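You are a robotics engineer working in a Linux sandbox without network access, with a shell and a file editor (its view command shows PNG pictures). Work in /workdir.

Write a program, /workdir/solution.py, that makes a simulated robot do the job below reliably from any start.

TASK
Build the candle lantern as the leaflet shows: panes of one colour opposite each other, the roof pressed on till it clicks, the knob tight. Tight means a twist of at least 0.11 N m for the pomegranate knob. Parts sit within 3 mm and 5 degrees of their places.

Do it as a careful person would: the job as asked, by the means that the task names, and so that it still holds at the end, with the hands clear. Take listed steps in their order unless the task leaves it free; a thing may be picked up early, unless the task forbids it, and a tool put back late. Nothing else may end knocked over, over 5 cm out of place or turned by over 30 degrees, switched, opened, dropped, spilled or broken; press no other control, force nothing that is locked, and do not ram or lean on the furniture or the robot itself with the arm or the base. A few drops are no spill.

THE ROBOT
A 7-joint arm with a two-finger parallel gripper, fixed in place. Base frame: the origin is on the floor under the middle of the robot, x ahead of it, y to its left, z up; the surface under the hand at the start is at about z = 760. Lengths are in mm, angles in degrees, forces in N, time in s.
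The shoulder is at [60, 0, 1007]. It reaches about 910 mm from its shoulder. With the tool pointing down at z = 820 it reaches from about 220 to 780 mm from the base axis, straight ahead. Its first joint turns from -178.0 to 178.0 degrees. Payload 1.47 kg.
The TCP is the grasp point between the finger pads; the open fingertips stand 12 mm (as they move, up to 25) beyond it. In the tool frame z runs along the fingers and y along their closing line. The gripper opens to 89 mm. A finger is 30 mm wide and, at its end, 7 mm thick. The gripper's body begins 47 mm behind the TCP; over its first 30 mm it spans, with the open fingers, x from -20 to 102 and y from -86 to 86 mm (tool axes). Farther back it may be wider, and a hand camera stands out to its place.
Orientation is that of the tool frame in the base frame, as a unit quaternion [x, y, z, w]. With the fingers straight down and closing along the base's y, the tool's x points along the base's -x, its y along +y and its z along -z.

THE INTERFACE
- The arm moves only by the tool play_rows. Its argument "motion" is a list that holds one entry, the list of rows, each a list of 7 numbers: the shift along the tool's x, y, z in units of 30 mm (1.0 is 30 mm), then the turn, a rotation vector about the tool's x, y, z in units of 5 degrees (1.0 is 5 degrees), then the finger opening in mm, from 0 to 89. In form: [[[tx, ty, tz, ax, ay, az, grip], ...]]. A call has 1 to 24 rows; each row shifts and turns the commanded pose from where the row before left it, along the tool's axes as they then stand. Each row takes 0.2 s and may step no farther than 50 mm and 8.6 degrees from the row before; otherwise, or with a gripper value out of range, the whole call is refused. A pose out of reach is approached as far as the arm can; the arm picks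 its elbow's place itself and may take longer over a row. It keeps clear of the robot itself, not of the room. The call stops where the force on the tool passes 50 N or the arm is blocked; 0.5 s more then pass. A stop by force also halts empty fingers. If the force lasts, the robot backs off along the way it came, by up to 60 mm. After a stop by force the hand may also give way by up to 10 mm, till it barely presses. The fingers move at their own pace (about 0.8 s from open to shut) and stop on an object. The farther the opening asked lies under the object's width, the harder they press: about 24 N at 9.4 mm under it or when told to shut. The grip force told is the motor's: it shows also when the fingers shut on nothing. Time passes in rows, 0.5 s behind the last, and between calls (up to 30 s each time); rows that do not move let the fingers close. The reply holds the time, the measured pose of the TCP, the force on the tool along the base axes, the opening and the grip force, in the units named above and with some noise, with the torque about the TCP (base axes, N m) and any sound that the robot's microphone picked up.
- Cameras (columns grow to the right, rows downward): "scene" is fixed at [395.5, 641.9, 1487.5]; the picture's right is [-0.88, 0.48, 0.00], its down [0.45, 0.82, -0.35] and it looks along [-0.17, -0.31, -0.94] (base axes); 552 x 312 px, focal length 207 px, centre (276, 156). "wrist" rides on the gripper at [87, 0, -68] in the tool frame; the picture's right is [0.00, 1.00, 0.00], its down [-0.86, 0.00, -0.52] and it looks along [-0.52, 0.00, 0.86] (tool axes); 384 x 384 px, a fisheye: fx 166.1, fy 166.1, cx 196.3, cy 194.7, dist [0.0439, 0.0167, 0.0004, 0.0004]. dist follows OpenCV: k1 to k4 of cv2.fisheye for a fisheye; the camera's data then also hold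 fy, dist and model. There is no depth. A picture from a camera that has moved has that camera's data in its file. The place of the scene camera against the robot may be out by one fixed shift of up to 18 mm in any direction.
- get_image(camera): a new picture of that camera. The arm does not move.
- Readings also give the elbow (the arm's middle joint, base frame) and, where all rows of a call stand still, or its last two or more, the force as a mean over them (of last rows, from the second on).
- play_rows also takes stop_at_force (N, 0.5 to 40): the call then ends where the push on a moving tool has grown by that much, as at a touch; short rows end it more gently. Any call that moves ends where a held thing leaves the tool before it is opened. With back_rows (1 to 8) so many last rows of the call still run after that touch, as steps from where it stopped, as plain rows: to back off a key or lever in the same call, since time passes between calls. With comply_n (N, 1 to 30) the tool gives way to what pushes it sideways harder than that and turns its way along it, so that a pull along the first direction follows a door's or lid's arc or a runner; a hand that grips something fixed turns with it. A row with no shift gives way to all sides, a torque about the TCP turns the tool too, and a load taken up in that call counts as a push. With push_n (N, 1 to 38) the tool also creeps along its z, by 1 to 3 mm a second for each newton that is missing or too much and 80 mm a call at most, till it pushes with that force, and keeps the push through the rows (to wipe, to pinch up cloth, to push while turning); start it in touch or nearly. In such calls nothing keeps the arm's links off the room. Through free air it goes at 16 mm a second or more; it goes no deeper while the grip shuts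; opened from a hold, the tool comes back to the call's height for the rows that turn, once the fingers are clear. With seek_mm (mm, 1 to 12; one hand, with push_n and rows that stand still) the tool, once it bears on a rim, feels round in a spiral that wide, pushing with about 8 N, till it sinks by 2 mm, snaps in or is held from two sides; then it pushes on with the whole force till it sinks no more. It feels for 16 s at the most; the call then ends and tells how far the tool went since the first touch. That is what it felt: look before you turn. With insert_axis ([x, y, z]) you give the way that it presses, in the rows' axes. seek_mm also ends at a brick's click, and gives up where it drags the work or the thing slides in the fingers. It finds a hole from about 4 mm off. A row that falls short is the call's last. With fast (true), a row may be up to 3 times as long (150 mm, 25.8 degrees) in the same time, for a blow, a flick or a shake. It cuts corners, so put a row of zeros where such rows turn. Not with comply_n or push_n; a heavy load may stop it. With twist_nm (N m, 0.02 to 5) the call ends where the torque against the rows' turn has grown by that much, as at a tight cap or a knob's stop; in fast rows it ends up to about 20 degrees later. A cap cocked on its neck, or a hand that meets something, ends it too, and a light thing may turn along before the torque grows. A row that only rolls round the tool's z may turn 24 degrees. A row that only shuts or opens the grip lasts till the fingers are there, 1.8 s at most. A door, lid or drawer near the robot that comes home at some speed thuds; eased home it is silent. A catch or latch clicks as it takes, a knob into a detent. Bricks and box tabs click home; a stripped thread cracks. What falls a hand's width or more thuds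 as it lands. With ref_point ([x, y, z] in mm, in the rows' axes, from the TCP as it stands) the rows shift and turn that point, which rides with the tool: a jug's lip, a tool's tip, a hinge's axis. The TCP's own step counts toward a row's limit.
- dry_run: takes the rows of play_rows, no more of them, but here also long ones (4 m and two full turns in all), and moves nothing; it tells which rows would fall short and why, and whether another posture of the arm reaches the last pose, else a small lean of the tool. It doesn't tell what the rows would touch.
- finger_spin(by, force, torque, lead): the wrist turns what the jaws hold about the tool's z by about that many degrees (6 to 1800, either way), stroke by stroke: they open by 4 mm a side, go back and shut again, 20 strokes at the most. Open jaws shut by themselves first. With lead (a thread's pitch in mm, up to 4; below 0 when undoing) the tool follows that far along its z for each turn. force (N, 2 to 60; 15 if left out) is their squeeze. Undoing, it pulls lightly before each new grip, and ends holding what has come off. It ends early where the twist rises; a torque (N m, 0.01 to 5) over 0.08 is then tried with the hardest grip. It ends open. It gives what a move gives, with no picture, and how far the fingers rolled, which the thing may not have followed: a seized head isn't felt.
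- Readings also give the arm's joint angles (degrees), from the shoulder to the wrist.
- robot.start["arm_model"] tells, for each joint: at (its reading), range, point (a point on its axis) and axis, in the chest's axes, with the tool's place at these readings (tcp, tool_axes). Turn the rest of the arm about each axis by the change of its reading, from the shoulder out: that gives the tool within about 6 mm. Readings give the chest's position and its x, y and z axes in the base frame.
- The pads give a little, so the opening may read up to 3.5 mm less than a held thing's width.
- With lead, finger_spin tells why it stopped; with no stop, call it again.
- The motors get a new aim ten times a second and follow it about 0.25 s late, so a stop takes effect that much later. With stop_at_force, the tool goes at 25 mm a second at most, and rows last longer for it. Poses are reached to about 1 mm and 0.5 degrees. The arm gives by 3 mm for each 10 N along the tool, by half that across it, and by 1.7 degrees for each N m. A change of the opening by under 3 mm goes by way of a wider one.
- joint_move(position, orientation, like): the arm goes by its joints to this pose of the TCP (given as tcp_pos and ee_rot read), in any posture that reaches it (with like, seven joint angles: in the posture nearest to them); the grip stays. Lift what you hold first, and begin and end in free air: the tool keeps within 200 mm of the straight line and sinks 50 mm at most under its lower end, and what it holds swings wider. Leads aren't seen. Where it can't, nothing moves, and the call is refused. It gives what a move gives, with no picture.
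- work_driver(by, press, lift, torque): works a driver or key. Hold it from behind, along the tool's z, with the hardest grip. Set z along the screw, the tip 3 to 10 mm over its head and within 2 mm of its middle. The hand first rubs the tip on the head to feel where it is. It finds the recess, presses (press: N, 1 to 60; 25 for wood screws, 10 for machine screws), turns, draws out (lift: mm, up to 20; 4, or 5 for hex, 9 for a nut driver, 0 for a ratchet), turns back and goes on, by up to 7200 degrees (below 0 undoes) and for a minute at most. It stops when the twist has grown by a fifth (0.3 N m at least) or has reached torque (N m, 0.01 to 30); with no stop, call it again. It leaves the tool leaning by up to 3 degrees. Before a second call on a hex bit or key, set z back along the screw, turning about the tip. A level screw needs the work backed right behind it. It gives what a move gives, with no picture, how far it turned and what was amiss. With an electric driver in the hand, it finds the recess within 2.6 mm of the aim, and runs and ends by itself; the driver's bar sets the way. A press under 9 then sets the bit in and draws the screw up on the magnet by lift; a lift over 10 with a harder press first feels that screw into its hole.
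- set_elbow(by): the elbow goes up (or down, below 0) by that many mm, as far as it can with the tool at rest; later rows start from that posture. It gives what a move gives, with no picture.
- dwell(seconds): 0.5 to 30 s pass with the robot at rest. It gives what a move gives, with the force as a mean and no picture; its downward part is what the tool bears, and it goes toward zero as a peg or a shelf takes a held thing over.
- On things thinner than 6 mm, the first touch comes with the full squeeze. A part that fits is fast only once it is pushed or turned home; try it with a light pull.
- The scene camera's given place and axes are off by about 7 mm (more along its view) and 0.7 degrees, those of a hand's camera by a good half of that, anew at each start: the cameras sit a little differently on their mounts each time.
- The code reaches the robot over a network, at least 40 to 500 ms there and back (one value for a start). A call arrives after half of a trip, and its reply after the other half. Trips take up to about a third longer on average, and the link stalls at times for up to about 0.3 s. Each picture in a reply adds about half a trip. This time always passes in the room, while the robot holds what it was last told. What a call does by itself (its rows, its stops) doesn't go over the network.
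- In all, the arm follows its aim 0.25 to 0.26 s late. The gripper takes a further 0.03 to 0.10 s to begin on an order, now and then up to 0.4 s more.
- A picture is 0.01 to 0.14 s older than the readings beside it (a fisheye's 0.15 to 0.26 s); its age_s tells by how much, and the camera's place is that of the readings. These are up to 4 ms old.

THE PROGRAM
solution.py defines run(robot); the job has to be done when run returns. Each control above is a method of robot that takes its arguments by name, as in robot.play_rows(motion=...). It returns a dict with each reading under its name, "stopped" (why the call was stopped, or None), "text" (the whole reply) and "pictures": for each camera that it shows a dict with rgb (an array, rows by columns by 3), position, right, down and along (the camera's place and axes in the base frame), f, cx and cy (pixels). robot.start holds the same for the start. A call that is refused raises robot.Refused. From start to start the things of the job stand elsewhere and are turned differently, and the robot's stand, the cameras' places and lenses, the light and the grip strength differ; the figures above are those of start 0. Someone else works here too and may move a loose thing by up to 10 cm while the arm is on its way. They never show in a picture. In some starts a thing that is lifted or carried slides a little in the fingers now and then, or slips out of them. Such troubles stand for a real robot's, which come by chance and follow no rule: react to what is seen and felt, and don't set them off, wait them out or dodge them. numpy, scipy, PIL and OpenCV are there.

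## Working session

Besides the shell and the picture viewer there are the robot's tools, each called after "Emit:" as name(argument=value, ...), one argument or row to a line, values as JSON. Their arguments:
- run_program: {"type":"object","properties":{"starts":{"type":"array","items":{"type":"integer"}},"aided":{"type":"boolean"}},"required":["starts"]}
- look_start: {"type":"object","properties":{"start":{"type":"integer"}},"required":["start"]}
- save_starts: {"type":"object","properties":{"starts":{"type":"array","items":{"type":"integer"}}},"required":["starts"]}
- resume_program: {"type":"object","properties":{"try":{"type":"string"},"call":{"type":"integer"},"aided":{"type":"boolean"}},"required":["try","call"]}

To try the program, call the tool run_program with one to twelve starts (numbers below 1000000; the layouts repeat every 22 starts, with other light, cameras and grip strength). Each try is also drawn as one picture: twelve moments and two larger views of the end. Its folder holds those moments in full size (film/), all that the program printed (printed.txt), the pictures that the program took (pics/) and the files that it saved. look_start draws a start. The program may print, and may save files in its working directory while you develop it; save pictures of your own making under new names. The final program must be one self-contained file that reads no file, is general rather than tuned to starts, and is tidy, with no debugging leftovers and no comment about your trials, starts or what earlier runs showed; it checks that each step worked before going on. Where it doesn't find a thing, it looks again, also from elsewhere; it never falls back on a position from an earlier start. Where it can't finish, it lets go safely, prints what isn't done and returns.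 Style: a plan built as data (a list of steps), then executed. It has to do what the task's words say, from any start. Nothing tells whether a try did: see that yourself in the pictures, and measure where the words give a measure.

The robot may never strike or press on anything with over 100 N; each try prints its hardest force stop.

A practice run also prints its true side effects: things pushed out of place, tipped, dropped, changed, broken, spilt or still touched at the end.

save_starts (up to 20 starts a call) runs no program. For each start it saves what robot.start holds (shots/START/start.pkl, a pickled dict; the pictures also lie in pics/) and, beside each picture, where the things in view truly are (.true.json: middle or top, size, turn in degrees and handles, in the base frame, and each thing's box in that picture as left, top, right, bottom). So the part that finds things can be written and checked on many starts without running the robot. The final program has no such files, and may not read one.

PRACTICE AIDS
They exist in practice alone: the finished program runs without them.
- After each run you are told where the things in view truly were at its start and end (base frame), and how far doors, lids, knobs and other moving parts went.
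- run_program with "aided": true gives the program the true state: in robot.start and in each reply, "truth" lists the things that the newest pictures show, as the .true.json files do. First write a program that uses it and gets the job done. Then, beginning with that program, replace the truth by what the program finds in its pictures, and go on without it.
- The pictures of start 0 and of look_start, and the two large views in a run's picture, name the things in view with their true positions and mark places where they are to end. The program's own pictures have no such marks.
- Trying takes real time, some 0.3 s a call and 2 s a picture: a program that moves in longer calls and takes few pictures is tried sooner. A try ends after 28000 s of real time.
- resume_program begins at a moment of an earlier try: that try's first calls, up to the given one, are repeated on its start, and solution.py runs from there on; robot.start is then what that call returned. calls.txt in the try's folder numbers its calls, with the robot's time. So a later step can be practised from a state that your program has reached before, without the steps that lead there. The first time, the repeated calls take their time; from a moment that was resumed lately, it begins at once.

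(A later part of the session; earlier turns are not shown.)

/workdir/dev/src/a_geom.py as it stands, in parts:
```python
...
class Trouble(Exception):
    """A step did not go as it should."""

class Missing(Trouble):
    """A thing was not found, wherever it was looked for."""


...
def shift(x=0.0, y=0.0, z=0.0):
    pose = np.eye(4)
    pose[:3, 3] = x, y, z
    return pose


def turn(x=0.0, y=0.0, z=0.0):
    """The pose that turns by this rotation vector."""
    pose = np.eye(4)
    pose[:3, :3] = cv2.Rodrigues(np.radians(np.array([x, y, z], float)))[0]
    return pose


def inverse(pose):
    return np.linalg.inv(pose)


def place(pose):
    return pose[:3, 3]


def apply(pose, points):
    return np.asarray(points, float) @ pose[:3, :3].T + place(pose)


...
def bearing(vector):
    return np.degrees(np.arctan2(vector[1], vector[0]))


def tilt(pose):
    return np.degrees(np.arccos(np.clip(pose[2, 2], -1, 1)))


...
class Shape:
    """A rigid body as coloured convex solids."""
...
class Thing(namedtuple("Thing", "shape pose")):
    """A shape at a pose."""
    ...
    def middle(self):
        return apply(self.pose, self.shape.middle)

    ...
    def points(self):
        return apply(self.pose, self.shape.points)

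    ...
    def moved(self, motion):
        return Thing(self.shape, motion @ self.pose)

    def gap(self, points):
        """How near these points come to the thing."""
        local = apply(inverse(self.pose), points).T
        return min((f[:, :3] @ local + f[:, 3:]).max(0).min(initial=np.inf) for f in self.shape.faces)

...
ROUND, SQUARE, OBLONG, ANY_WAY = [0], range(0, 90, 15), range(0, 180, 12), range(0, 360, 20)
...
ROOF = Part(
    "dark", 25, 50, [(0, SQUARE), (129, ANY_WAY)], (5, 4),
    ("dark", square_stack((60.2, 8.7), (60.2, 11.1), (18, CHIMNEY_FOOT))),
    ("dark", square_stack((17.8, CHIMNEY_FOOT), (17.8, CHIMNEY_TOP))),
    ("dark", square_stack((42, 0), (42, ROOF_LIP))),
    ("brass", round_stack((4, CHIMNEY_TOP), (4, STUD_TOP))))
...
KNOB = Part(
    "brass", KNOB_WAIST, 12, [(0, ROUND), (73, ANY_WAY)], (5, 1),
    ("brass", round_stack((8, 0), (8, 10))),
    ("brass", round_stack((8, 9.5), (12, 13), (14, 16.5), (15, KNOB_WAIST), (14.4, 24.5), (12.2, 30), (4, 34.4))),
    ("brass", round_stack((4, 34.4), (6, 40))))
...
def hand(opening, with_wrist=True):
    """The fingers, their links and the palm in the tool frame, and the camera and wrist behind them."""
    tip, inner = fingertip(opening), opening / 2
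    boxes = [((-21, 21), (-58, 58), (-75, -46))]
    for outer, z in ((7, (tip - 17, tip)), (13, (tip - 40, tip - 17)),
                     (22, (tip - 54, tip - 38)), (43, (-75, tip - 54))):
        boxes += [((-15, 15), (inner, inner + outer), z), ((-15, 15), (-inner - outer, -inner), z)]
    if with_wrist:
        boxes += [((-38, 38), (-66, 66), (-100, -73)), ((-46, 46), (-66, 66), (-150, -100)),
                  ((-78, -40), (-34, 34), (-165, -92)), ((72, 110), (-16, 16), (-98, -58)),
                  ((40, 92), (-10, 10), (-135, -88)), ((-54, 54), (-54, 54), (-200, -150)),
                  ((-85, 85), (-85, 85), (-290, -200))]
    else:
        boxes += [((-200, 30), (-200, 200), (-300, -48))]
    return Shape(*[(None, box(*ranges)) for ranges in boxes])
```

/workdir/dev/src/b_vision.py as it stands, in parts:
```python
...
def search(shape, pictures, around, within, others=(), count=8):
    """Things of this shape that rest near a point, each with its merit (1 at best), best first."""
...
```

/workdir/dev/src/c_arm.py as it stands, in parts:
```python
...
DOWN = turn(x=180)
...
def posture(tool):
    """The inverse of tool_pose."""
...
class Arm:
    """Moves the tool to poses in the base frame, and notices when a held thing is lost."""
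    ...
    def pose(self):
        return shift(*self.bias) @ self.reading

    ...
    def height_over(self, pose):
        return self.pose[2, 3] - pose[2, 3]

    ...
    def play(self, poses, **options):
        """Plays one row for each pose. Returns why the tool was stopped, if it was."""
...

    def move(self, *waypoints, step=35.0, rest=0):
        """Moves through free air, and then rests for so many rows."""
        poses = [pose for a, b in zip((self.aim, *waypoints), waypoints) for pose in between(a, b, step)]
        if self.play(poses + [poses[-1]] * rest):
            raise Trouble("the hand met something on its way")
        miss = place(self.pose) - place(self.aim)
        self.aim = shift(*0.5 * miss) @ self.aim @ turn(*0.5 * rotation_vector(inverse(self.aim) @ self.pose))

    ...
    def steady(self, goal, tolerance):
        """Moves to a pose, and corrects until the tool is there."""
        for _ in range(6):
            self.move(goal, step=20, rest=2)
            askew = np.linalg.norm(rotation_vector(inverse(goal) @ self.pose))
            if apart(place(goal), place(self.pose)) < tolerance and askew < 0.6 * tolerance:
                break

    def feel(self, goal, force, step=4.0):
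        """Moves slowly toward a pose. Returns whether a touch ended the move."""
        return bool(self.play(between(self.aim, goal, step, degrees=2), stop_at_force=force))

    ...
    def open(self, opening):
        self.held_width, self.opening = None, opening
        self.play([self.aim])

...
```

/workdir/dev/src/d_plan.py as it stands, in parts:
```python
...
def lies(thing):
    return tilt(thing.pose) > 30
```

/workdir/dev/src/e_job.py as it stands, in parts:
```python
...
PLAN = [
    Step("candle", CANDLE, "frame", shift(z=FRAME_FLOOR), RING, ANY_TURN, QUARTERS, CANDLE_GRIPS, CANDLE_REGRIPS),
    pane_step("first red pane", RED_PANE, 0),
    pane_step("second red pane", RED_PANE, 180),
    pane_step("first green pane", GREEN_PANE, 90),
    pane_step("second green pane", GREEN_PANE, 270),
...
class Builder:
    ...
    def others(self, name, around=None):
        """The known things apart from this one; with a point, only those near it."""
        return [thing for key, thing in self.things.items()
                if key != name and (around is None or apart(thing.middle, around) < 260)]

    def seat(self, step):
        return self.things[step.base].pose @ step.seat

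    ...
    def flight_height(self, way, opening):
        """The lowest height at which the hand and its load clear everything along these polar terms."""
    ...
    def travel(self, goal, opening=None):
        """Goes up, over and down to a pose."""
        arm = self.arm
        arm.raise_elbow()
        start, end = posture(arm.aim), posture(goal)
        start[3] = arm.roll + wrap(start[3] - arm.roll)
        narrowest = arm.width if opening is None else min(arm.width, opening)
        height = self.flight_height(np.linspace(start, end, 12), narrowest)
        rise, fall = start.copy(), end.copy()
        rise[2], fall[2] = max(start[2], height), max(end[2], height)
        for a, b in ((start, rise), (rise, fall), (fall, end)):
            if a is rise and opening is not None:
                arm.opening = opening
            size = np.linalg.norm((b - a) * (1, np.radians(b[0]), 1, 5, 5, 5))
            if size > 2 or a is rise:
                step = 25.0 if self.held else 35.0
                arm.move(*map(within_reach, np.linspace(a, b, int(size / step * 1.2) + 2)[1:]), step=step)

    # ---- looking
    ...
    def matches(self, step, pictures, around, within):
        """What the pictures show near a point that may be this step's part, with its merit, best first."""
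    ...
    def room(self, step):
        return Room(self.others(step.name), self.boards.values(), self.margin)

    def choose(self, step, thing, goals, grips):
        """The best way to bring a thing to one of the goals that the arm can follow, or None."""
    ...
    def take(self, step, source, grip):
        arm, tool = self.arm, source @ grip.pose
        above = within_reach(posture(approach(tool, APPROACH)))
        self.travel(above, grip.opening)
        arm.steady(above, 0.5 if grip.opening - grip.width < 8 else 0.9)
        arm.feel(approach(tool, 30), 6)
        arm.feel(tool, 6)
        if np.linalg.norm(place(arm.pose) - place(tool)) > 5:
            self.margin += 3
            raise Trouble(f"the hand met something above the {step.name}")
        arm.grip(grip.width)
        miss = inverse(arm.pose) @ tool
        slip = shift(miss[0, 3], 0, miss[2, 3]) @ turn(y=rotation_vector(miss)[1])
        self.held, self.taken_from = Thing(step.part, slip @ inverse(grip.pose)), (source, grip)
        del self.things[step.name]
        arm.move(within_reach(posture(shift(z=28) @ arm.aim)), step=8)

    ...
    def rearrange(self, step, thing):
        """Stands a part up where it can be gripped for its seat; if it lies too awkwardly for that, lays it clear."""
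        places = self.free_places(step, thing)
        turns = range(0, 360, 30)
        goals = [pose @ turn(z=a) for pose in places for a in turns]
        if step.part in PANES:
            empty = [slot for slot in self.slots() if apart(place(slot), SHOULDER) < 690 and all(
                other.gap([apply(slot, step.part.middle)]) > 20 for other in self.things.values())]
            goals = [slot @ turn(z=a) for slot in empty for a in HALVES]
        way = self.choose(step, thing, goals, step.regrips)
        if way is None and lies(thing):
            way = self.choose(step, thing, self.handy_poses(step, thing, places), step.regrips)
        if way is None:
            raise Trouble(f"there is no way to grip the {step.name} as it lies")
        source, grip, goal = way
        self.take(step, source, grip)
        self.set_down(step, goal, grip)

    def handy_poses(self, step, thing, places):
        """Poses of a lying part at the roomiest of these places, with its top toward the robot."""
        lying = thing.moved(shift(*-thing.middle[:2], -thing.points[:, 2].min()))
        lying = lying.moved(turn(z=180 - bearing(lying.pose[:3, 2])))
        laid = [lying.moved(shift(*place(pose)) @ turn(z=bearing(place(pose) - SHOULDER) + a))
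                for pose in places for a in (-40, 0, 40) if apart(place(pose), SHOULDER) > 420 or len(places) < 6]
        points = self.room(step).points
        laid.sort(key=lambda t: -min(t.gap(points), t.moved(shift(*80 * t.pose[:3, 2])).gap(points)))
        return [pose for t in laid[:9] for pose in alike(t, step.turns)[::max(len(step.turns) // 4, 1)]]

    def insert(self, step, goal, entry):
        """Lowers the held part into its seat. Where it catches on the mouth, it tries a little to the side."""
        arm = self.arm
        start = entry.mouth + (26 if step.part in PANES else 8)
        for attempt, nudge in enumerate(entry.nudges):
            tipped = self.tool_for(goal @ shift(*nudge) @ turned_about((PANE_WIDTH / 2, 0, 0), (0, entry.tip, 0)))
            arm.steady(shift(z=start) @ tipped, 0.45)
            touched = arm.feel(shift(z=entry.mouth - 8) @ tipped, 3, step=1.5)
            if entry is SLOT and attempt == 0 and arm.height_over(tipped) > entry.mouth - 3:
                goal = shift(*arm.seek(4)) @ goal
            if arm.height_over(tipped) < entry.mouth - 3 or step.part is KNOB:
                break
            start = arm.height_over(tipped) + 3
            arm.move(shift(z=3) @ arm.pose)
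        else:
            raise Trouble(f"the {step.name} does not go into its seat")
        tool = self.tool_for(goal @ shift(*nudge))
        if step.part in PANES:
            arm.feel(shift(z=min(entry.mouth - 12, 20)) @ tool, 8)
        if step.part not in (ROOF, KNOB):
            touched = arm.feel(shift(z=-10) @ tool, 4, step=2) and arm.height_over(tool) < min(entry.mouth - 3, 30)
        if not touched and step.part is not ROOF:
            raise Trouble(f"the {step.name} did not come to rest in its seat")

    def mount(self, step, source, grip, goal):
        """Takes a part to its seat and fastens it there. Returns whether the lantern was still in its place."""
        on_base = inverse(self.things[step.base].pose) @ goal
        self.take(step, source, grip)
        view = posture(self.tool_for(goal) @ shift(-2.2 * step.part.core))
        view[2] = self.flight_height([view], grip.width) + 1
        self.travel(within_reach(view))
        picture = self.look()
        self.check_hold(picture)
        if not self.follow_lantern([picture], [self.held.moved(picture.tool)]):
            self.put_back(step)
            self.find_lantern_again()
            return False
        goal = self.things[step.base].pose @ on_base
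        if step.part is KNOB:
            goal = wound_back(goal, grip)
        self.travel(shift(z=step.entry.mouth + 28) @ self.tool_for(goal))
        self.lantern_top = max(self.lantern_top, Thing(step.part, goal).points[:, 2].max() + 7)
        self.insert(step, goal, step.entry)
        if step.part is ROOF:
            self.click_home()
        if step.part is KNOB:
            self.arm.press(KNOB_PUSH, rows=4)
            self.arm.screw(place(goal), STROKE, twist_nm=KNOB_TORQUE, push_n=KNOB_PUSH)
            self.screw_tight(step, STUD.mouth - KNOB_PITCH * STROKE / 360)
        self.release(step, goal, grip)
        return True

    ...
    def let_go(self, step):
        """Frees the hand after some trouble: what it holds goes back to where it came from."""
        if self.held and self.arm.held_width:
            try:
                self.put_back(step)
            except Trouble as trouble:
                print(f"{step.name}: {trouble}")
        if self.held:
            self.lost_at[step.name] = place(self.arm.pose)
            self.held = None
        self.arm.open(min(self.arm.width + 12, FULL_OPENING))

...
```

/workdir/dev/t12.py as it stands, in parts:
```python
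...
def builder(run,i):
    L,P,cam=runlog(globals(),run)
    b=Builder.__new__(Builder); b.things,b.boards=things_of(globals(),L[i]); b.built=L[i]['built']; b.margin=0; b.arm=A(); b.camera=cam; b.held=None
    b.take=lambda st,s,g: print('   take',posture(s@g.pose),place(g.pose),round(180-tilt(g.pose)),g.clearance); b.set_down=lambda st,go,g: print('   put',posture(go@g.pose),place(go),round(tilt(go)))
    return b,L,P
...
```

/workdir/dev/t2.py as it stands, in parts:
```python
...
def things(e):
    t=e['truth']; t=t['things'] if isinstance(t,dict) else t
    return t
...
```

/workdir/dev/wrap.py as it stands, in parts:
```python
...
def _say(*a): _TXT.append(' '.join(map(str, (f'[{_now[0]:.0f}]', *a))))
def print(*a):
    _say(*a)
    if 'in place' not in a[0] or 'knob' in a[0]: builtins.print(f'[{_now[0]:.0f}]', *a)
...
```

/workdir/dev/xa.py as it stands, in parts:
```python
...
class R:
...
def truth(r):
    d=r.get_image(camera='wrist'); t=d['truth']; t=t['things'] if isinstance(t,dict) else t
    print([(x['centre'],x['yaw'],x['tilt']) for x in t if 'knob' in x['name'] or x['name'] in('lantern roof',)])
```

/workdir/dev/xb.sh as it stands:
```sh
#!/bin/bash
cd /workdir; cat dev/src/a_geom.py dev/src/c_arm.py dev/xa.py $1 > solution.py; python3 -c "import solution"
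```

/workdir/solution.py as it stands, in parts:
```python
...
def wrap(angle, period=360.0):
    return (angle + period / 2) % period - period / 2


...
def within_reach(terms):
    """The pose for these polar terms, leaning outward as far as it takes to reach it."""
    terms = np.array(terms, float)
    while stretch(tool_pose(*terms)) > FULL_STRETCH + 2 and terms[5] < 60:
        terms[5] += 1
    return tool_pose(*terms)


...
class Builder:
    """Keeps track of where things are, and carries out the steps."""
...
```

```bash
cd /workdir; grep -n -E "^ *[0-9]+.*(53[0-9]|56[5-9])\.[0-9] ?s" runs/034_start6/calls.txt | cut -c1-260 | head -30; head -5 runs/034_start6/calls.txt | cut -c1-200
cat > dev/t14.py <<'E'
from t12 import *
b,L,P=builder('034_start6',41)
step=PLAN[6]
thing=b.matches(step,P[40:42],(218,372,780),130)[0][1]; b.things['knob']=thing
goals=[b.seat(step)@turn(z=a) for a in step.seat_turns]
s,g,go=b.choose(step,thing,goals,step.grips)
tool=s@g.pose; print(posture(tool),g.opening,place(tool))
for z in (800,815,836,850):
    t=shift(z=z-tool[2,3])@tool
    for n in b.things:
        if n=='knob': continue
        pts=b.things[n].skin
        gaps=[ (Thing(Shape((None,so)),t).gap(pts)) for so in hand(g.opening).solids]
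        i=int(np.argmin(gaps))
        if gaps[i]<30: print(z,n,round(gaps[i],1),hand(g.opening).solids[i].min(0),hand(g.opening).solids[i].max(0))
t=shift(z=836-tool[2,3])@tool
print(apply(inverse(t),b.things['roof'].shape.solids[0]@b.things['roof'].pose[:3,:3].T+place(b.things['roof'].pose)))
E
cd dev; python3 t14.py
```

```text
286:286 530.1 s set_elbow
287:287 531.1 s play_rows
288:288 536.4 s play_rows
289:289 538.5 s play_rows
290:290 539.8 s play_rows
305:305 566.1 s play_rows
306:306 567.4 s play_rows
307:307 568.8 s play_rows
1 1.4 s set_elbow
2 7.0 s play_rows
3 8.9 s play_rows
4 10.2 s dwell
5 10.5 s get_image
267 101 [0, 10, 75, 80, 85, 90, 95, 100, 105, 110, 115, 120, 125, 130, 135, 140, 145, 150, 155, 160, 165, 170, 175, 180]
[404.32  66.97 798.02 132.8   -0.01   0.05] 52 [218.19 372.09 798.02]
800 frame 13.6 [ -78.  -34. -165.] [-40.  34. -92.]
800 first red pane 23.1 [ -46.  -66. -150.] [  46.   66. -100.]
800 first green pane 14.5 [ -78.  -34. -165.] [-40.  34. -92.]
800 roof 2.5 [ -78.  -34. -165.] [-40.  34. -92.]
815 frame 18.6 [ -38.  -66. -100.] [ 38.  66. -73.]
815 first red pane 27.6 [ -38.  -66. -100.] [ 38.  66. -73.]
815 first green pane 24.8 [ -38.  -66. -100.] [ 38.  66. -73.]
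815 roof 6.8 [ -38.  -66. -100.] [ 38.  66. -73.]
836 roof 21.2 [ -38.  -66. -100.] [ 38.  66. -73.]
850 roof 23.2 [-21. -58. -75.] [ 21.  58. -46.]
[[-100.16  -44.97  -42.87]
 [ -44.25   61.67  -42.85]
 [-206.79   10.94  -42.72]
 [-150.89  117.57  -42.7 ]
 [-100.16  -44.97  -45.27]
 [ -44.26   61.67  -45.25]
 [-206.8    10.94  -45.12]
 [-150.89  117.57  -45.1 ]
 [-117.97   12.03  -74.11]
 [-101.26   43.91  -74.1 ]
 [-149.86   28.74  -74.07]
 [-133.14   60.63  -74.06]]
```

```bash
cd /workdir; cat dev/xa.py | head -40; cat > dev/x1.py <<'E'
def run(robot):
    s=robot.start
    print({k:s[k] for k in ('tcp_pos','ee_rot','force','wrist_torque','gripper_width','joint angles') if k in s})
    print(s['text'])
    robot.get_image(camera='scene'); robot.get_image(camera='wrist')
E
dev/xb.sh dev/x1.py
```

```text
np.set_printoptions(precision=1, suppress=True, linewidth=200)
class R:
    def __init__(s, r): s.r=r; s.start=r.start; s.Refused=r.Refused; s.tag=''; s.quiet=False
    def __getattr__(s, n):
        def f(**k):
            d = getattr(s.r, n)(**k); s.d=d
            if n not in ('get_image','dry_run') and (not s.quiet or d.get('heard')):
                print(s.tag, d['tcp_pos'], f"r{-d['joint angles'][6]:.0f}", 'F', d.get('mean force') or d['force'], 'T', d['wrist_torque'], d['gripper_width'], d.get('heard') or '', (d.get('stopped') or '')[:25])
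            return d
        return f
def truth(r):
    d=r.get_image(camera='wrist'); t=d['truth']; t=t['things'] if isinstance(t,dict) else t
    print([(x['centre'],x['yaw'],x['tilt']) for x in t if 'knob' in x['name'] or x['name'] in('lantern roof',)])
```

Emit:
resume_program(
  try="034_start6",
  call=306,
  aided=true,
)

```text
start 6: the program ran to its end; ended at 564 s after 2 calls; force stops 1, the hardest at 50 N; side effects: lantern roof is still touched; picture: runs/035_start6/film.png
truly, at the start (base frame, mm): lantern frame middle [325.0, 449.0, 819.0], turned -43.0 degrees; lantern candle middle [298.0, 200.0, 786.0], turned -97.0 degrees; red glass pane middle [46.0, 530.0, 821.0], turned -45.0 degrees; green glass pane middle [87.0, 571.0, 821.0], turned -45.0 degrees; red glass pane middle [170.0, 652.0, 821.0], turned -45.0 degrees; green glass pane middle [129.0, 612.0, 821.0], turned -45.0 degrees; lantern roof middle [524.0, 57.0, 793.0], turned -153.0 degrees; pomegranate knob middle [219.0, 372.0, 780.0], turned -106.0 degrees; lantern roof board middle [477.0, 306.0, 764.0], turned -45.0 degrees
truly, at the end (base frame, mm): lantern frame middle [325.0, 449.0, 819.0], turned -43.0 degrees; red glass pane middle [290.0, 481.0, 826.0], turned -133.0 degrees; green glass pane middle [292.0, 415.0, 826.0], turned -43.0 degrees; lantern roof middle [325.0, 449.0, 903.0], turned -133.0 degrees; pomegranate knob middle [219.0, 372.0, 780.0], turned -106.0 degrees; glass pane board middle [106.0, 589.0, 773.0], turned -45.0 degrees; lantern roof board middle [477.0, 306.0, 764.0], turned -45.0 degrees
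{'tcp_pos': [219.5, 371.8, 835.2], 'ee_rot': [0.371, 0.928, 0.007, 0.0], 'force': [0.2, -0.8, -0.2], 'wrist_torque': [0.05, -0.01, 0.01], 'gripper_width': 41.9, 'joint angles': [42.0, -0.3, 24.8, 141.7, 0.3, 37.9, -69.9]}
time_s: 562.7
tcp_pos: [219.5, 371.8, 835.2]
ee_rot: [0.371, 0.928, 0.007, 0.0]
force: [0.2, -0.8, -0.2]
wrist_torque: [0.05, -0.01, 0.01]
gripper_width: 41.9
grip_force: 0.0
joint angles: [42.0, -0.3, 24.8, 141.7, 0.3, 37.9, -69.9]
elbow: [81.6, 43.4, 1298.2]
joints allow a turn about the tool's z of: [240.0, -100.0]
chest position: [0.1, -0.0, 1006.9]
chest axes: [[1.0, 0.0, 0.0], [0.0, 1.0, 0.0], [0.0, 0.0, 1.0]]
stops so far: 1, the hardest at 50 N
stopped in row 3: the force on the tool changed by as much as was asked; the commanded pose now lies on the row's line, as far along as the tool got
```

```bash
cd /workdir; ls runs/035_start6/* ; cat >> dev/t14.py <<'E'
print('---- actual')
t=shift(218.7,372,835.2); t[:3,:3]=Rotation.from_quat([0.371,0.928,0.007,0]).as_matrix()
print(posture(t))
print(apply(inverse(t),b.things['roof'].shape.solids[0]@b.things['roof'].pose[:3,:3].T+place(b.things['roof'].pose)))
for dz in (0,-15,-37):
  gaps=[ (Thing(Shape((None,so)),shift(z=dz)@t).gap(b.things['roof'].skin)) for so in hand(42).solids]
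  print(np.round(gaps,1))
for so in hand(42).solids: print(so.min(0),so.max(0))
E
cd dev; python3 t14.py | sed -n '/actual/,$p'
```

```text
runs/035_start6/calls.txt
runs/035_start6/film.png
runs/035_start6/printed.txt
runs/035_start6/solution.py

runs/035_start6/film:
00_0s.png
01_34s.png
02_55s.png
03_116s.png
04_147s.png
05_190s.png
06_223s.png
07_278s.png
08_348s.png
09_430s.png
10_503s.png
11_564s.png

runs/035_start6/pics:
347_scene.json
347_scene.png
348_wrist.json
348_wrist.png
---- actual
[404.44  66.9  835.2   69.52   0.02   0.8 ]
[[-84.47  69.59 -43.26]
 [ 35.91  67.45 -42.65]
 [-82.34 189.96 -41.63]
 [ 38.04 187.82 -41.03]
 [-84.45  69.62 -45.65]
 [ 35.93  67.48 -45.05]
 [-82.32 189.99 -44.03]
 [ 38.06 187.85 -43.43]
 [-41.36 111.45 -73.77]
 [ -5.37 110.81 -73.59]
 [-40.73 147.44 -73.28]
 [ -4.73 146.8  -73.1 ]]
[  9.6  48.8  88.4  33.4  88.4  24.4  88.4   3.8  88.4  21.1  34.9  43.8  51.4  57.4  57.3 100.5]
[ 9.8 58.  88.6 40.8 88.6 26.8 88.6  4.  88.6 10.5 26.4 34.4 51.6 57.6 57.3 85.5]
[10.1 76.8 88.9 54.  88.9 43.3 88.9  4.7 88.9  1.9 11.9 34.7 51.9 57.9 47.9 63.5]
[-21. -58. -75.] [ 21.  58. -46.]
[-15.    21.     6.17] [15.   28.   23.17]
[-15.   -28.     6.17] [ 15.   -21.    23.17]
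[-15.    21.   -16.83] [15.   34.    6.17]
[-15.   -34.   -16.83] [ 15.   -21.     6.17]
[-15.    21.   -30.83] [ 15.    43.   -14.83]
[-15.   -43.   -30.83] [ 15.   -21.   -14.83]
[-15.  21. -75.] [ 15.    64.   -30.83]
[-15. -64. -75.] [ 15.   -21.   -30.83]
[ -38.  -66. -100.] [ 38.  66. -73.]
[ -46.  -66. -150.] [  46.   66. -100.]
[ -78.  -34. -165.] [-40.  34. -92.]
[ 72. -16. -98.] [110.  16. -58.]
[  40.  -10. -135.] [ 92.  10. -88.]
[ -54.  -54. -200.] [  54.   54. -150.]
[ -85.  -85. -290.] [  85.   85. -200.]
```

View /workdir/runs/035_start6/film.png

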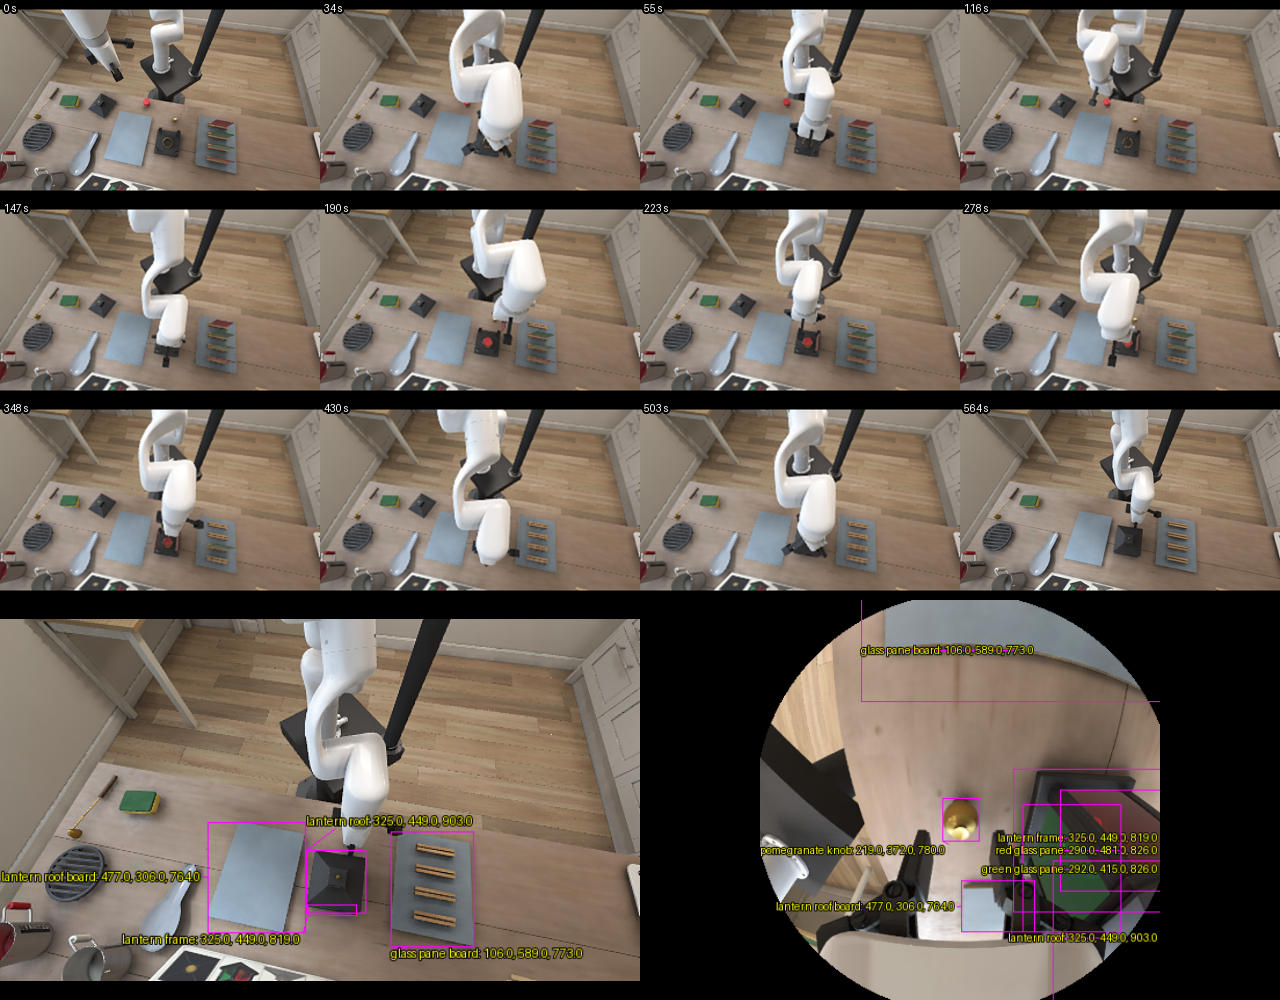

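```bash
cd /workdir; cat > dev/x1.py <<'E'
def run(robot):
    r=R(robot); r.quiet=True; arm=Arm(r)
    arm.move(shift(z=40)@arm.aim,step=10)
    edge=shift(325.8,449.2,0)@turn(z=-133)
    def tool(d,z,roll,side=25): return edge@shift(60.2+d,side,z)@turn(z=roll)@DOWN
    rolls=[a for a in (0,90,180,270)]
    print([(a,round(posture(tool(70,900,a))[3])) for a in rolls])
    for roll,opening,ds in ((270,42,(60,64,68,71,74,77,80,84)),(270,14,(52,58,64,68,71,74,77)),(270,64,(70,74,78,82,86)),(0,42,(22,26,30,36,42,50,60,70,80))):
        arm.opening=opening
        arm.move(shift(z=960-arm.aim[2,3])@arm.aim,tool(ds[0],960,roll),step=20)
        t=tool(ds[0],900,roll); print('roll',roll,'opening',opening,'roof in tool',apply(inverse(t),(325.8,449.2,881)))
        for d in ds:
            arm.steady(tool(d,875,roll),0.5)
            hit=arm.feel(tool(d,788,roll),2.5,step=2)
            print('  d',d,'hit',hit,'z_tool of eaves %.1f'%(arm.pose[2,3]-881.1),'d true %.1f'%(apply(inverse(edge),place(arm.pose))[0]-60.2))
            arm.move(tool(d,875,roll),step=20)
            if not hit: break
    truth(r)
E
dev/xb.sh dev/x1.py
```

```text
(no output)
```

Emit:
resume_program(
  try="034_start6",
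  call=306,
  aided=true,
)

```text
start 6: the program ran to its end; ended at 830 s after 122 calls; force stops 0; side effects: none; picture: runs/036_start6/film.png
truly, at the start (base frame, mm): lantern frame middle [325.0, 449.0, 819.0], turned -43.0 degrees; lantern candle middle [298.0, 200.0, 786.0], turned -97.0 degrees; red glass pane middle [46.0, 530.0, 821.0], turned -45.0 degrees; green glass pane middle [87.0, 571.0, 821.0], turned -45.0 degrees; red glass pane middle [170.0, 652.0, 821.0], turned -45.0 degrees; green glass pane middle [129.0, 612.0, 821.0], turned -45.0 degrees; lantern roof middle [524.0, 57.0, 793.0], turned -153.0 degrees; pomegranate knob middle [219.0, 372.0, 780.0], turned -106.0 degrees; lantern roof board middle [477.0, 306.0, 764.0], turned -45.0 degrees
truly, at the end (base frame, mm): lantern frame middle [325.0, 449.0, 819.0], turned -43.0 degrees; green glass pane middle [292.0, 415.0, 826.0], turned -43.0 degrees; lantern roof middle [325.0, 449.0, 903.0], turned -133.0 degrees; pomegranate knob middle [219.0, 372.0, 780.0], turned -106.0 degrees; lantern roof board middle [477.0, 306.0, 764.0], turned -45.0 degrees; glass pane board middle [106.0, 589.0, 773.0], turned -45.0 degrees; lantern leaflet middle [634.0, 571.0, 893.0], turned -45.0 degrees
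[(0, 167), (90, -103), (180, -13), (270, 77)]
roll 270 opening 42 roof in tool [ 25.  120.2  19. ]
  d 60 hit True z_tool of eaves -38.1 d true 60.1
  d 64 hit True z_tool of eaves -41.1 d true 63.1
  d 68 hit True z_tool of eaves -43.9 d true 67.6
  d 71 hit False z_tool of eaves -94.3 d true 72.1
roll 270 opening 14 roof in tool [ 25.  112.2  19. ]
  d 52 hit True z_tool of eaves -34.7 d true 51.1
  d 58 hit True z_tool of eaves -37.9 d true 56.8
  d 64 hit False z_tool of eaves -93.5 d true 64.0
roll 270 opening 64 roof in tool [ 25.  130.2  19. ]
  d 70 hit True z_tool of eaves -45.0 d true 70.5
  d 74 hit True z_tool of eaves -46.9 d true 71.9
  d 78 hit True z_tool of eaves -51.5 d true 76.7
  d 82 hit False z_tool of eaves -94.6 d true 83.4
roll 0 opening 42 roof in tool [-82.2  25.   19. ]
  d 22 hit True z_tool of eaves -61.7 d true 22.7
  d 26 hit True z_tool of eaves -63.9 d true 25.9
  d 30 hit True z_tool of eaves -66.8 d true 30.4
  d 36 hit True z_tool of eaves -70.3 d true 37.2
  d 42 hit True z_tool of eaves -74.7 d true 43.1
  d 50 hit True z_tool of eaves -78.1 d true 50.2
  d 60 hit False z_tool of eaves -95.3 d true 61.1
[([325.0, 449.0, 903.0], -133.0, 0), ([219.0, 372.0, 780.0], -106.0, 0)]
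```

```bash
cd /workdir; cat runs/034_start37/printed.txt; grep -v elbow runs/034_start37/log.txt | cut -c1-200 | sed -n '1,22p;50,100p'; grep -l "slipped" runs/0*/log.txt | while read f; do echo $f; grep -B2 "slipped" $f | grep -E "heard|stopped|slipped" | cut -c1-200; done
```

```text
[127] candle: the part slipped out of the fingers
[647] knob: the part slipped out of the fingers
[759] knob: there is nothing between the fingers
[1159] knob: in place
[60] calib 0.83 [277.  364.2 819.8] y49.9 t0.1 (err [-0.  -0.8  0.8] y50 t0) [ 3.3 -0.8 -0.4] [-1.5  6.9  0.2]
[60] stock {'frame': (276, 364), 'rack': (197, 621), 'candle': (324, 281), 'first red pane': (115, 591), 'second red pane': (278, 651), 'first green pane': (169, 611), 'second green pane': (224, 631),
[100]  #11 candle 0.91 [325.  281.3 779.7] y-130.1 t90.1 (err [-0.  -0.7 -0.3] y-130 t90); []
[100]   no way
[100]   way [386.3  47.1 789.  -87.2   9.9  -0.5] [466.2  19.5 798.8  -0.   -0.   -9.9] [ 9.2  0.  28.4] 40.0
[127]    stopped stopped in row 6: the held thing left the tool; the commanded pose is now the measured one [322.8, 282.3, 937.3] 0.0
[127] candle: the part slipped out of the fingers
[137]  #13 candle 0.84 [345.2 240.1 779.3] y3.3 t89.5 (err [ 0.2 -0.9 -0.7] y-177 t90); []
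[148]  #15 candle 0.91 [344.9 240.5 780.6] y3.1 t91.3 (err [-0.1 -0.5  0.6] y-177 t90); []
[148]   way [359.5  37.3 790.4  55.8  34.2  23.3] [476.8  18.7 818.2 -36.4  29.7 -40.3] [10.3  0.  48.6] 40.0
[182]  #16 hold [-1.6  0.   1.6] [ 0.   0.3 -0. ] true [-1.2 -0.7  1. ] 1
[188]    touch [0.9 0.1 8.3] 2.5
[204]  #18 candle 0.84 [503.6 156.1 795.2] y14.2 t0.4 (err [ 0.6 -0.9  0.2] y99 t0); []
[224]  #19 hold [-0.   0.  -0.9] [-0.   0.2 -0. ] true [ 0.3 -0.8  0.5] 1
[239]    touch [ 0.6 -0.5 11.1] 4
[253]    seat 0.92
[253]  #21 in place? True [277.2 363.5 800.9] y51.3 t0.3 (err [ 0.2 -0.5  0.9] y116 t0)
[253] candle: in place
[262]    rack err [0.5 0. ] 0.3 moved [-0.  -0.1]
[262]  #23 first red pane 0.87 [115.5 591.1 821.4] y110.2 t0.3 (err [ 0.5 -0.9  0.4] y-70 t0); []
[283]  #24 hold [0. 0. 0.] [ 0. -0.  0.] true [ 0.4 -0.1  0.4] 0
[301]    touch [-0.5 -0.6 10.2] 4
[549]    heard snap [276.8, 364.9, 937.8]
[564]    seat 0.85
[564]  #46 in place? True [277.1 364.3 903.7] y49.8 t0.1 (err [ 0.1 -0.7  0.7] y140 t0)
[564] roof: in place
[574]  #48 knob 0.84 [401.5 388.8 780.7] y5.6 t0.1 (err [ 0.5 -0.2  0.7] y95 t0); []
[574]   no way
[574]   way [520.9  48.7 793.9   1.9  -0.5 -15. ] [618.3  36.6 802.8   5.8  -1.5 -14.9] [ 3.4  0.  33.2] 30.0
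[602]  #49 hold [ 0.4  0.  -0.4] [ 0.  0. -0.] true [ 0.3 -0.1  0.2] 0
[614]    touch [0.2 0.1 8.2] 2.5
[630]  #51 knob 0.81 [553.8 365.9 789.7] y19.1 t0.5 (err [-0.2 -1.1  0.7] y87 t0); []
[647]    heard thud [551.3, 367.3, 1000.5]
[647]    stopped stopped in row 9: the held thing left the tool; the commanded pose is now the measured one [551.3, 367.3, 1000.5] 0.0
[647] knob: the part slipped out of the fingers
[658]  #53 knob 0.65 [530.2 318.  785.2] y-1.1 t0.0 (err [ 0.2 -1.   0.2] y-100 t117); []
[669]  #55 knob 0.69 [529.9 317.7 783.6] y8.3 t0.2 (err [-0.1 -1.3 -1.4] y-100 t117); []
[691]  #56 hold [0. 0. 0.] [0. 0. 0.] true [ 1.1 -0.1 -0.2] 117
[691]  #56 hold NOT SEEN
[704]    touch [ 0.3 -0.5  2.4] 3
[711]    screw False 968.2 [277.  363.9 968.2] -92
[730]    screw False 971.8 [277.1 364.3 971.8] -91
[747]    screw False 971.4 [277.3 364.4 971.3] -91
[748]    heard thud [277.2, 365.0, 971.0]
[759] knob: there is nothing between the fingers
[771]    rack err [ 0.6 -0.8] 0.6 moved [0.3 0.2]
[771]  #58 knob 0.75 [349.9 274.7 777.7] y175.3 t73.1 (err [-0.1 -0.3  2.7] y-22 t73); []
[782]  #60 knob 0.78 [349.7 274.3 776.6] y175.2 t73.1 (err [-0.3 -0.7  1.6] y-22 t73); []
[782]   no way
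[782]   way [ 402.6   43.   794.7 -134.9   18.8   -1.6] [638.2  25.8 802.8  40.   -7.6  -9.1] [17.8  0.  26.1] 30.0
[826]  #61 hold [ 0.6 -0.   1.6] [ 0. -0. -0.] true [ 1.7 -0.2  2.1] 74
[835]    touch [0.1 1.2 8.1] 2.5
[849]  #63 knob 0.81 [635.4 279.4 784.4] y-23.8 t73.0 (err [ 0.4 -0.6  0.4] y127 t73); []
[849]   way [634.1  25.5 799.8  40.7  24.8  28.8] [537.9  35.7 801.1   6.6  -4.  -34.8] [12.6  0.  31.5] 30.0
[880]  #64 hold [-0.7 -0.  -0. ] [ 0. -0. -0.] true [ 0.2 -0.3  0.1] 0
[886]    touch [0.5 0.1 7.5] 2.5
[902]  #66 knob 0.76 [488.5 305.8 789.5] y12.4 t0.0 (err [ 0.5 -0.2  0.5] y69 t0); []
[924]  #67 hold [ 0.   0.  -0.1] [0.  0.2 0. ] true [ 1.  -0.6  1. ] 0
[941]    touch [-0.2  0.1  8.1] 3
[948]    screw False 966.1 [277.5 363.7 965.3] -90
[966]    screw False 971.2 [276.9 364.1 970.3] -91
[985]    screw False 971.2 [276.7 364.1 970.6] -91
[1003]    screw False 970.2 [276.7 364.3 969.3] -91
[1026]    screw False 968.8 [276.6 364.1 968.6] -91
[1044]    screw False 969.0 [276.9 363.9 968.8] -91
[1061]    screw False 968.7 [277.  364.1 968. ] -91
[1084]    screw False 967.8 [276.9 364.2 967. ] -90
[1103]    screw False 967.6 [276.6 364.  967. ] -90
[1121]    screw False 966.3 [277.3 363.9 966.6] -91
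[1135]    screw True 966.0 [277.2 363.7 966. ] 88
[1146]    screw True 965.3 [276.8 364.2 965.4] 85
[1159]    seat 0.82
[1159]  #69 in place? True [277.1 364.2 950.4] y50.6 t0.7 (err [ 0.1 -0.8  1.4] y81 t0)
runs/026_start15/log.txt
[645]    stopped stopped in row 4: the held thing left the tool; the commanded pose is now the measured one [531.2, 264.0, 862.5] 0.1
[645] roof: the part slipped out of the fingers
runs/026_start2/log.txt
[550]    stopped stopped in row 3: the held thing left the tool; the commanded pose is now the measured one [324.3, 242.5, 858.0] 0.0
[550] knob: the part slipped out of the fingers
runs/034_start35/log.txt
[625] knob: the part slipped out of the fingers
runs/034_start37/log.txt
[127]    stopped stopped in row 6: the held thing left the tool; the commanded pose is now the measured one [322.8, 282.3, 937.3] 0.0
[127] candle: the part slipped out of the fingers
[647]    heard thud [551.3, 367.3, 1000.5]
[647]    stopped stopped in row 9: the held thing left the tool; the commanded pose is now the measured one [551.3, 367.3, 1000.5] 0.0
[647] knob: the part slipped out of the fingers
```

```bash
cd /workdir; grep -c "NOT SEEN" runs/0[2-3]*/log.txt | grep -v ":0"; grep -H -A3 "NOT SEEN" runs/03[0-4]*/log.txt | cut -c1-170 | head -40; echo; for f in runs/0[2-3]*/log.txt; do grep -B1 -m1 "screw" $f | grep touch | sed "s|^|$f |"; done | awk '{print $1, $(NF-1)}' | tr -d ']' | sort -k2 -n | awk '{printf "%s:%s  ", substr($1,6,11), $2} END{print ""}'
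```

```text
runs/026_start15/log.txt:1
runs/034_start37/log.txt:1
runs/034_start37/log.txt:[691]  #56 hold NOT SEEN
runs/034_start37/log.txt-[704]    touch [ 0.3 -0.5  2.4] 3
runs/034_start37/log.txt-[711]    screw False 968.2 [277.  363.9 968.2] -92
runs/034_start37/log.txt-[730]    screw False 971.8 [277.1 364.3 971.8] -91

033_start14:  033_start4/:  033_start5/:  034_start17:  034_start30:  034_start37:2.4  034_start9/:7.6  026_start13:7.7  033_start11:7.9  034_start35:7.9  033_start12:8.1  034_start20:8.1  034_start24:8.1  026_start18:8.2  026_start8/:8.2  033_start7/:8.4  034_start21:8.4  034_start19:8.5  033_start10:8.6  033_start0/:9.1  034_start6/:9.1  026_start15:9.6  034_start25:12.3  
```

```bash
cd /workdir; grep -B6 -A8 "NOT SEEN" runs/026_start15/log.txt | grep -v elbow| cut -c1-170; grep -B6 -A6 -m1 "screw" runs/034_start25/log.txt | cut -c1-170; grep -h "hold" runs/03[0-4]*/log.txt | wc -l
```

```text
[126]    touch [-0.3  0.4  1.2] 6
[140]  #12 hold [-0.6  0.  -0.5] [ 0.  -0.4  0. ] true [ 0.6  0.2 -0.9] 90
[153]    touch [-0.7 -0.5  6.7] 2.5
[168]  #14 candle 0.87 [500.3 154.7 789. ] y-70.5 t90.1 (err [-0.7 -0.3  0. ] y-70 t90); []
[168]   way [453.2  19.4 798.4   0.2   0.1  45.1] [475.   18.8 807.9 -36.5  26.7 -36.2] [ 9.5  0.  39.5] 40.0
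[198]  #15 hold [0. 0. 0.] [0. 0. 0.] true [-9.   0.4 13.3] 0
[198]  #15 hold NOT SEEN
[207]    touch [ 0.7 -0.1  9.5] 2.5
[224]  #17 candle 0.84 [485.2 160.7 794.2] y24.4 t0.4 (err [-0.8 -0.3 -0.8] y-97 t0); []
[247]  #18 hold [-0.   0.   0.7] [-0.   0.4  0. ] true [1.  0.9 0.7] 0
[261] candle: the candle did not come to rest in its seat
[270]  #19 hold [-0.   0.  -0.1] [-0. -0. -0.] true [ 1.6  0.9 -0.9] 0
[282]    touch [ 0.6 -1.1  6.3] 2.5
[298]  #21 candle 0.83 [486.  159.5 794. ] y0.6 t0.2 (err [-1.   0.5 -1. ] y-95 t0); []
[319]  #22 hold [ 0.1  0.  14.2] [-0.  -0.1 -0. ] true [ 0.8  0.7 14.5] 1
[453]  #39 in place? True [331.3 531.6 903.1] y46.4 t0.1 (err [ 0.3 -1.4  0.1] y-133 t0)
[453] roof: in place
[465]  #41 knob 0.80 [359.  232.6 788.8] y-0.6 t0.1 (err [-0.  -1.4 -0.2] y-74 t0); []
[486]  #42 hold [ 0.   0.  -0.2] [0.  0.3 0. ] true [ 2.  -0.9  0.6] 1
[497]    heard pop [330.0, 532.9, 969.4]
[497]    touch [-0.1 -0.3 12.3] 3
[504]    screw False 969.5 [332.  531.1 968.8] -98
[518]    heard snap [331.8, 533.1, 936.3]
[543]    screw False 971.4 [331.4 531.1 970.9] -98
[567]    screw False 970.1 [331.2 531.4 969.3] -98
[590]    screw False 969.7 [331.3 531.3 968.8] -98
[607]    screw False 970.2 [330.7 531.5 969.7] -98
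[625]    screw False 968.3 [330.8 531.6 967.7] -98
230
```

```bash
cd /workdir; cp -r dev/src dev/src_034; python3 - <<'E'
import re
def sub(f,a,b,n=1):
    s=open(f).read(); assert s.count(a)>=1,(f,a); assert n==0 or s.count(a)==n,(a,s.count(a)); open(f,'w').write(s.replace(a,b))
A='dev/src/a_geom.py'; C='dev/src/c_arm.py'; J='dev/src/e_job.py'
sub(A,'''class Missing(Trouble):''','''class Bump(Trouble):
    """The hand met something where there should have been room."""


class Missing(Trouble):''')
sub(A,'[(0, ROUND), (73, ANY_WAY)]','[(0, ROUND), (73, ANY_WAY), (117, ANY_WAY)]')
sub(A,'''                     (22, (tip - 54, tip - 38)), (43, (-75, tip - 54))):''','''                     (22, (tip - 54, tip - 38)), (58 - inner / 3, (-75, tip - 54))):''')
sub(A,'''        boxes += [((-38, 38), (-66, 66), (-100, -73)), ((-46, 46), (-66, 66), (-150, -100)),''','''        boxes += [((-36, 36), (-62, 62), (-75, -61)), ((-58, 58), (-66, 66), (-150, -71)),''')
sub(C,'''    def move(self, *waypoints, step=35.0, rest=0):''','''    def move(self, *waypoints, step=35.0, rest=0, **options):''')
sub(C,'''        if self.play(poses + [poses[-1]] * rest):
            raise Trouble("the hand met something on its way")''','''        if self.play(poses + [poses[-1]] * rest, **options):
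            raise Bump("the hand met something on its way")''')
sub(J,'''        """Goes up, over and down to a pose."""''','''        """Goes up and over to a pose, and gently down to it."""''')
sub(J,'''                step = 25.0 if self.held else 35.0
                arm.move(*map(within_reach, np.linspace(a, b, int(size / step * 1.2) + 2)[1:]), step=step)''','''                step = 25.0 if self.held else 35.0
                way = map(within_reach, np.linspace(a, b, int(size / step * 1.2) + 2)[1:])
                arm.move(*way, step=step, **({"stop_at_force": 10} if a is fall and b[2] < clear - 2 else {}))''')
sub(J,'''        height = self.flight_height(np.linspace(start, end, 12), narrowest)
''','''        height, clear = (self.flight_height(way, narrowest) for way in (np.linspace(start, end, 12), [end]))
''')
sub(J,'''            self.margin += 3
            raise Trouble(f"the hand met something above the {step.name}")''','''            raise Bump(f"the hand met something above the {step.name}")''')
sub(J,'''                print(f"{step.name}: {trouble}")
                self.let_go(step)''','''                print(f"{step.name}: {trouble}")
                self.margin += 3 * isinstance(trouble, Bump)
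                self.let_go(step)''')
sub(J,'''        """Stands a part up where it can be gripped for its seat; if it lies too awkwardly for that, lays it clear."""''','''        """Stands a part up where it can be gripped for its seat. If it lies too awkwardly for that,
        lays it clear, and as nearly upright as it will rest."""''')
sub(J,'''        if way is None and lies(thing):
            way = self.choose(step, thing, self.handy_poses(step, thing, places), step.regrips)
''','''        for slant, _ in step.part.rests:
            if way is None and 0 < slant < tilt(thing.pose) + 20:
                way = self.choose(step, thing, self.handy_poses(step, thing, places, slant), step.regrips)
''')
sub(J,'''    def handy_poses(self, step, thing, places):
        """Poses of a lying part at the roomiest of these places, with its top toward the robot."""
        lying = thing.moved(shift(*-thing.middle[:2], -thing.points[:, 2].min()))
        lying = lying.moved(turn(z=180 - bearing(lying.pose[:3, 2])))
''','''    def handy_poses(self, step, thing, places, slant):
        """Poses of a part that lies at this slant in the roomiest of these places, with its top toward the robot."""
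        lying = thing.moved(turn(y=tilt(thing.pose) - slant) @ turn(z=180 - bearing(thing.pose[:3, 2])))
        lying = lying.moved(shift(*-lying.middle[:2], -lying.points[:, 2].min()))
''')
sub(J,'''        if not touched and step.part is not ROOF:
            raise Trouble''','''        if step.part is KNOB:
            touched = touched and arm.height_over(tool) > entry.mouth - 2
        if not touched and step.part is not ROOF:
            raise Trouble''')
E
cat > dev/t15.py <<'E'
from t12 import *
step=PLAN[6]
for i in (53,55,58,60,63,66,48,51):
    b,L,P=builder('034_start37',i); tr=[x for x in L[i]['truth'] if 'knob' in x['name']][0]
    t=time.process_time()
    f=search(KNOB,P[i-1:i+1],tr['centre'],130,b.others('knob',tr['centre']),count=3)
    print(i,tr['centre'],tr['tilt'],[(round(m,2),round(tilt(x.pose))) for m,x in f[:6]],apply(f[0][1].pose,(0,0,20))-tr['centre'],round(time.process_time()-t,1))
    if i in (55,60):
        t=time.process_time()
        b.things['knob']=f[0][1]; b.rearrange(step,f[0][1]); print(time.process_time()-t)
E
cd dev; python3 t15.py
```

```text
265 101 [0, 10, 75, 80, 85, 90, 95, 100, 105, 110, 115, 120, 125, 130, 135, 140, 145, 150, 155, 160, 165, 170, 175, 180]
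53 [530.0, 319.0, 785.0] 117 [(np.float64(0.7), 117), (np.float64(0.65), 0), (np.float64(0.57), 73), (np.float64(0.55), 73), (np.float64(0.51), 117)] [ 1.23 -0.94  0.22] 1.0
55 [530.0, 319.0, 785.0] 117 [(np.float64(0.81), 117), (np.float64(0.7), 0), (np.float64(0.62), 73), (np.float64(0.58), 73), (np.float64(0.47), 117)] [ 0.78 -0.79  0.3 ] 1.2
   take [561.85  34.14 800.1   -7.47  -2.83  21.56] [16.11  0.   19.09] 95 1.5
   put [473.26  19.95 799.17  39.53 -14.   -16.97] [511.76 173.11 778.18] 73
7.426805916999999
58 [350.0, 275.0, 775.0] 73 [(np.float64(0.76), 73), (np.float64(0.74), 117), (np.float64(0.66), 117), (np.float64(0.64), 0), (np.float64(0.52), 73), (np.float64(0.45), 117)] [-0.74 -3.06 -7.53] 3.5
60 [350.0, 275.0, 775.0] 73 [(np.float64(0.77), 73), (np.float64(0.72), 117), (np.float64(0.68), 0), (np.float64(0.63), 117), (np.float64(0.58), 73)] [-0.35 -0.72  1.31] 1.3
   take [ 402.59   43.03  794.48 -134.99   18.83   -1.61] [17.75  0.   26.07] 85 1.5
   put [638.19  25.76 802.77  40.01  -7.71  -9.19] [642.88 295.35 778.17] 73
9.352185317
63 [635.0, 280.0, 784.0] 73 [(np.float64(0.81), 73), (np.float64(0.7), 0), (np.float64(0.63), 117), (np.float64(0.62), 73), (np.float64(0.58), 117)] [ 0.42 -0.56  0.42] 0.8
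66 [488.0, 306.0, 789.0] 0 [(np.float64(0.76), 0), (np.float64(0.54), 117), (np.float64(0.53), 117), (np.float64(0.53), 73), (np.float64(0.51), 73)] [ 0.54 -0.24  0.47] 1.2
48 [401.0, 389.0, 780.0] 0 [(np.float64(0.85), 0), (np.float64(0.61), 117), (np.float64(0.6), 73), (np.float64(0.59), 117), (np.float64(0.59), 73)] [ 0.53 -0.22  0.67] 1.2
51 [554.0, 367.0, 789.0] 0 [(np.float64(0.8), 0), (np.float64(0.6), 117), (np.float64(0.59), 117), (np.float64(0.55), 73), (np.float64(0.55), 73)] [-0.29 -1.14  0.56] 0.9
```

```bash
cd /workdir; cat > dev/inject.py <<'E'

# ======== practice only: injected drops
import random
_INJ = dict(parts=INJECT, armed=None, rng=None)
_tk = Builder.take
def _take(b, step, source, grip):
    _tk(b, step, source, grip)
    if _INJ['rng'] is None: _INJ['rng'] = random.Random(int(b.robot.start['tcp_pos'][0] * 10 + b.camera.focal[0] * 1000))
    if step.name in _INJ['parts']:
        _INJ['parts'] = [n for n in _INJ['parts'] if n != step.name]
        a, r = b.arm, _INJ['rng']
        a.move(within_reach(posture(shift(r.uniform(-8, 8), r.uniform(-8, 8), r.uniform(30, 150)) @ a.aim @ turn(r.uniform(-8, 8), r.uniform(-8, 8), 0))))
        _say('INJECT', step.name, place(a.pose))
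        b.robot.play_rows(motion=[[[0, 0, 0, 0, 0, 0, min(a.width + 20, 89)]] * 4])
        a.play([a.aim] * 5)
Builder.take = _take
E
cat > dev/ib.sh <<'E'
#!/bin/bash
cd /workdir; cat dev/src/*.py dev/wrap.py > solution.py; echo "INJECT = $1" >> solution.py; cat dev/inject.py >> solution.py; python3 -c "import solution"
E
chmod +x dev/ib.sh; dev/ib.sh "['candle','roof','knob']"
```

```text
(no output)
```

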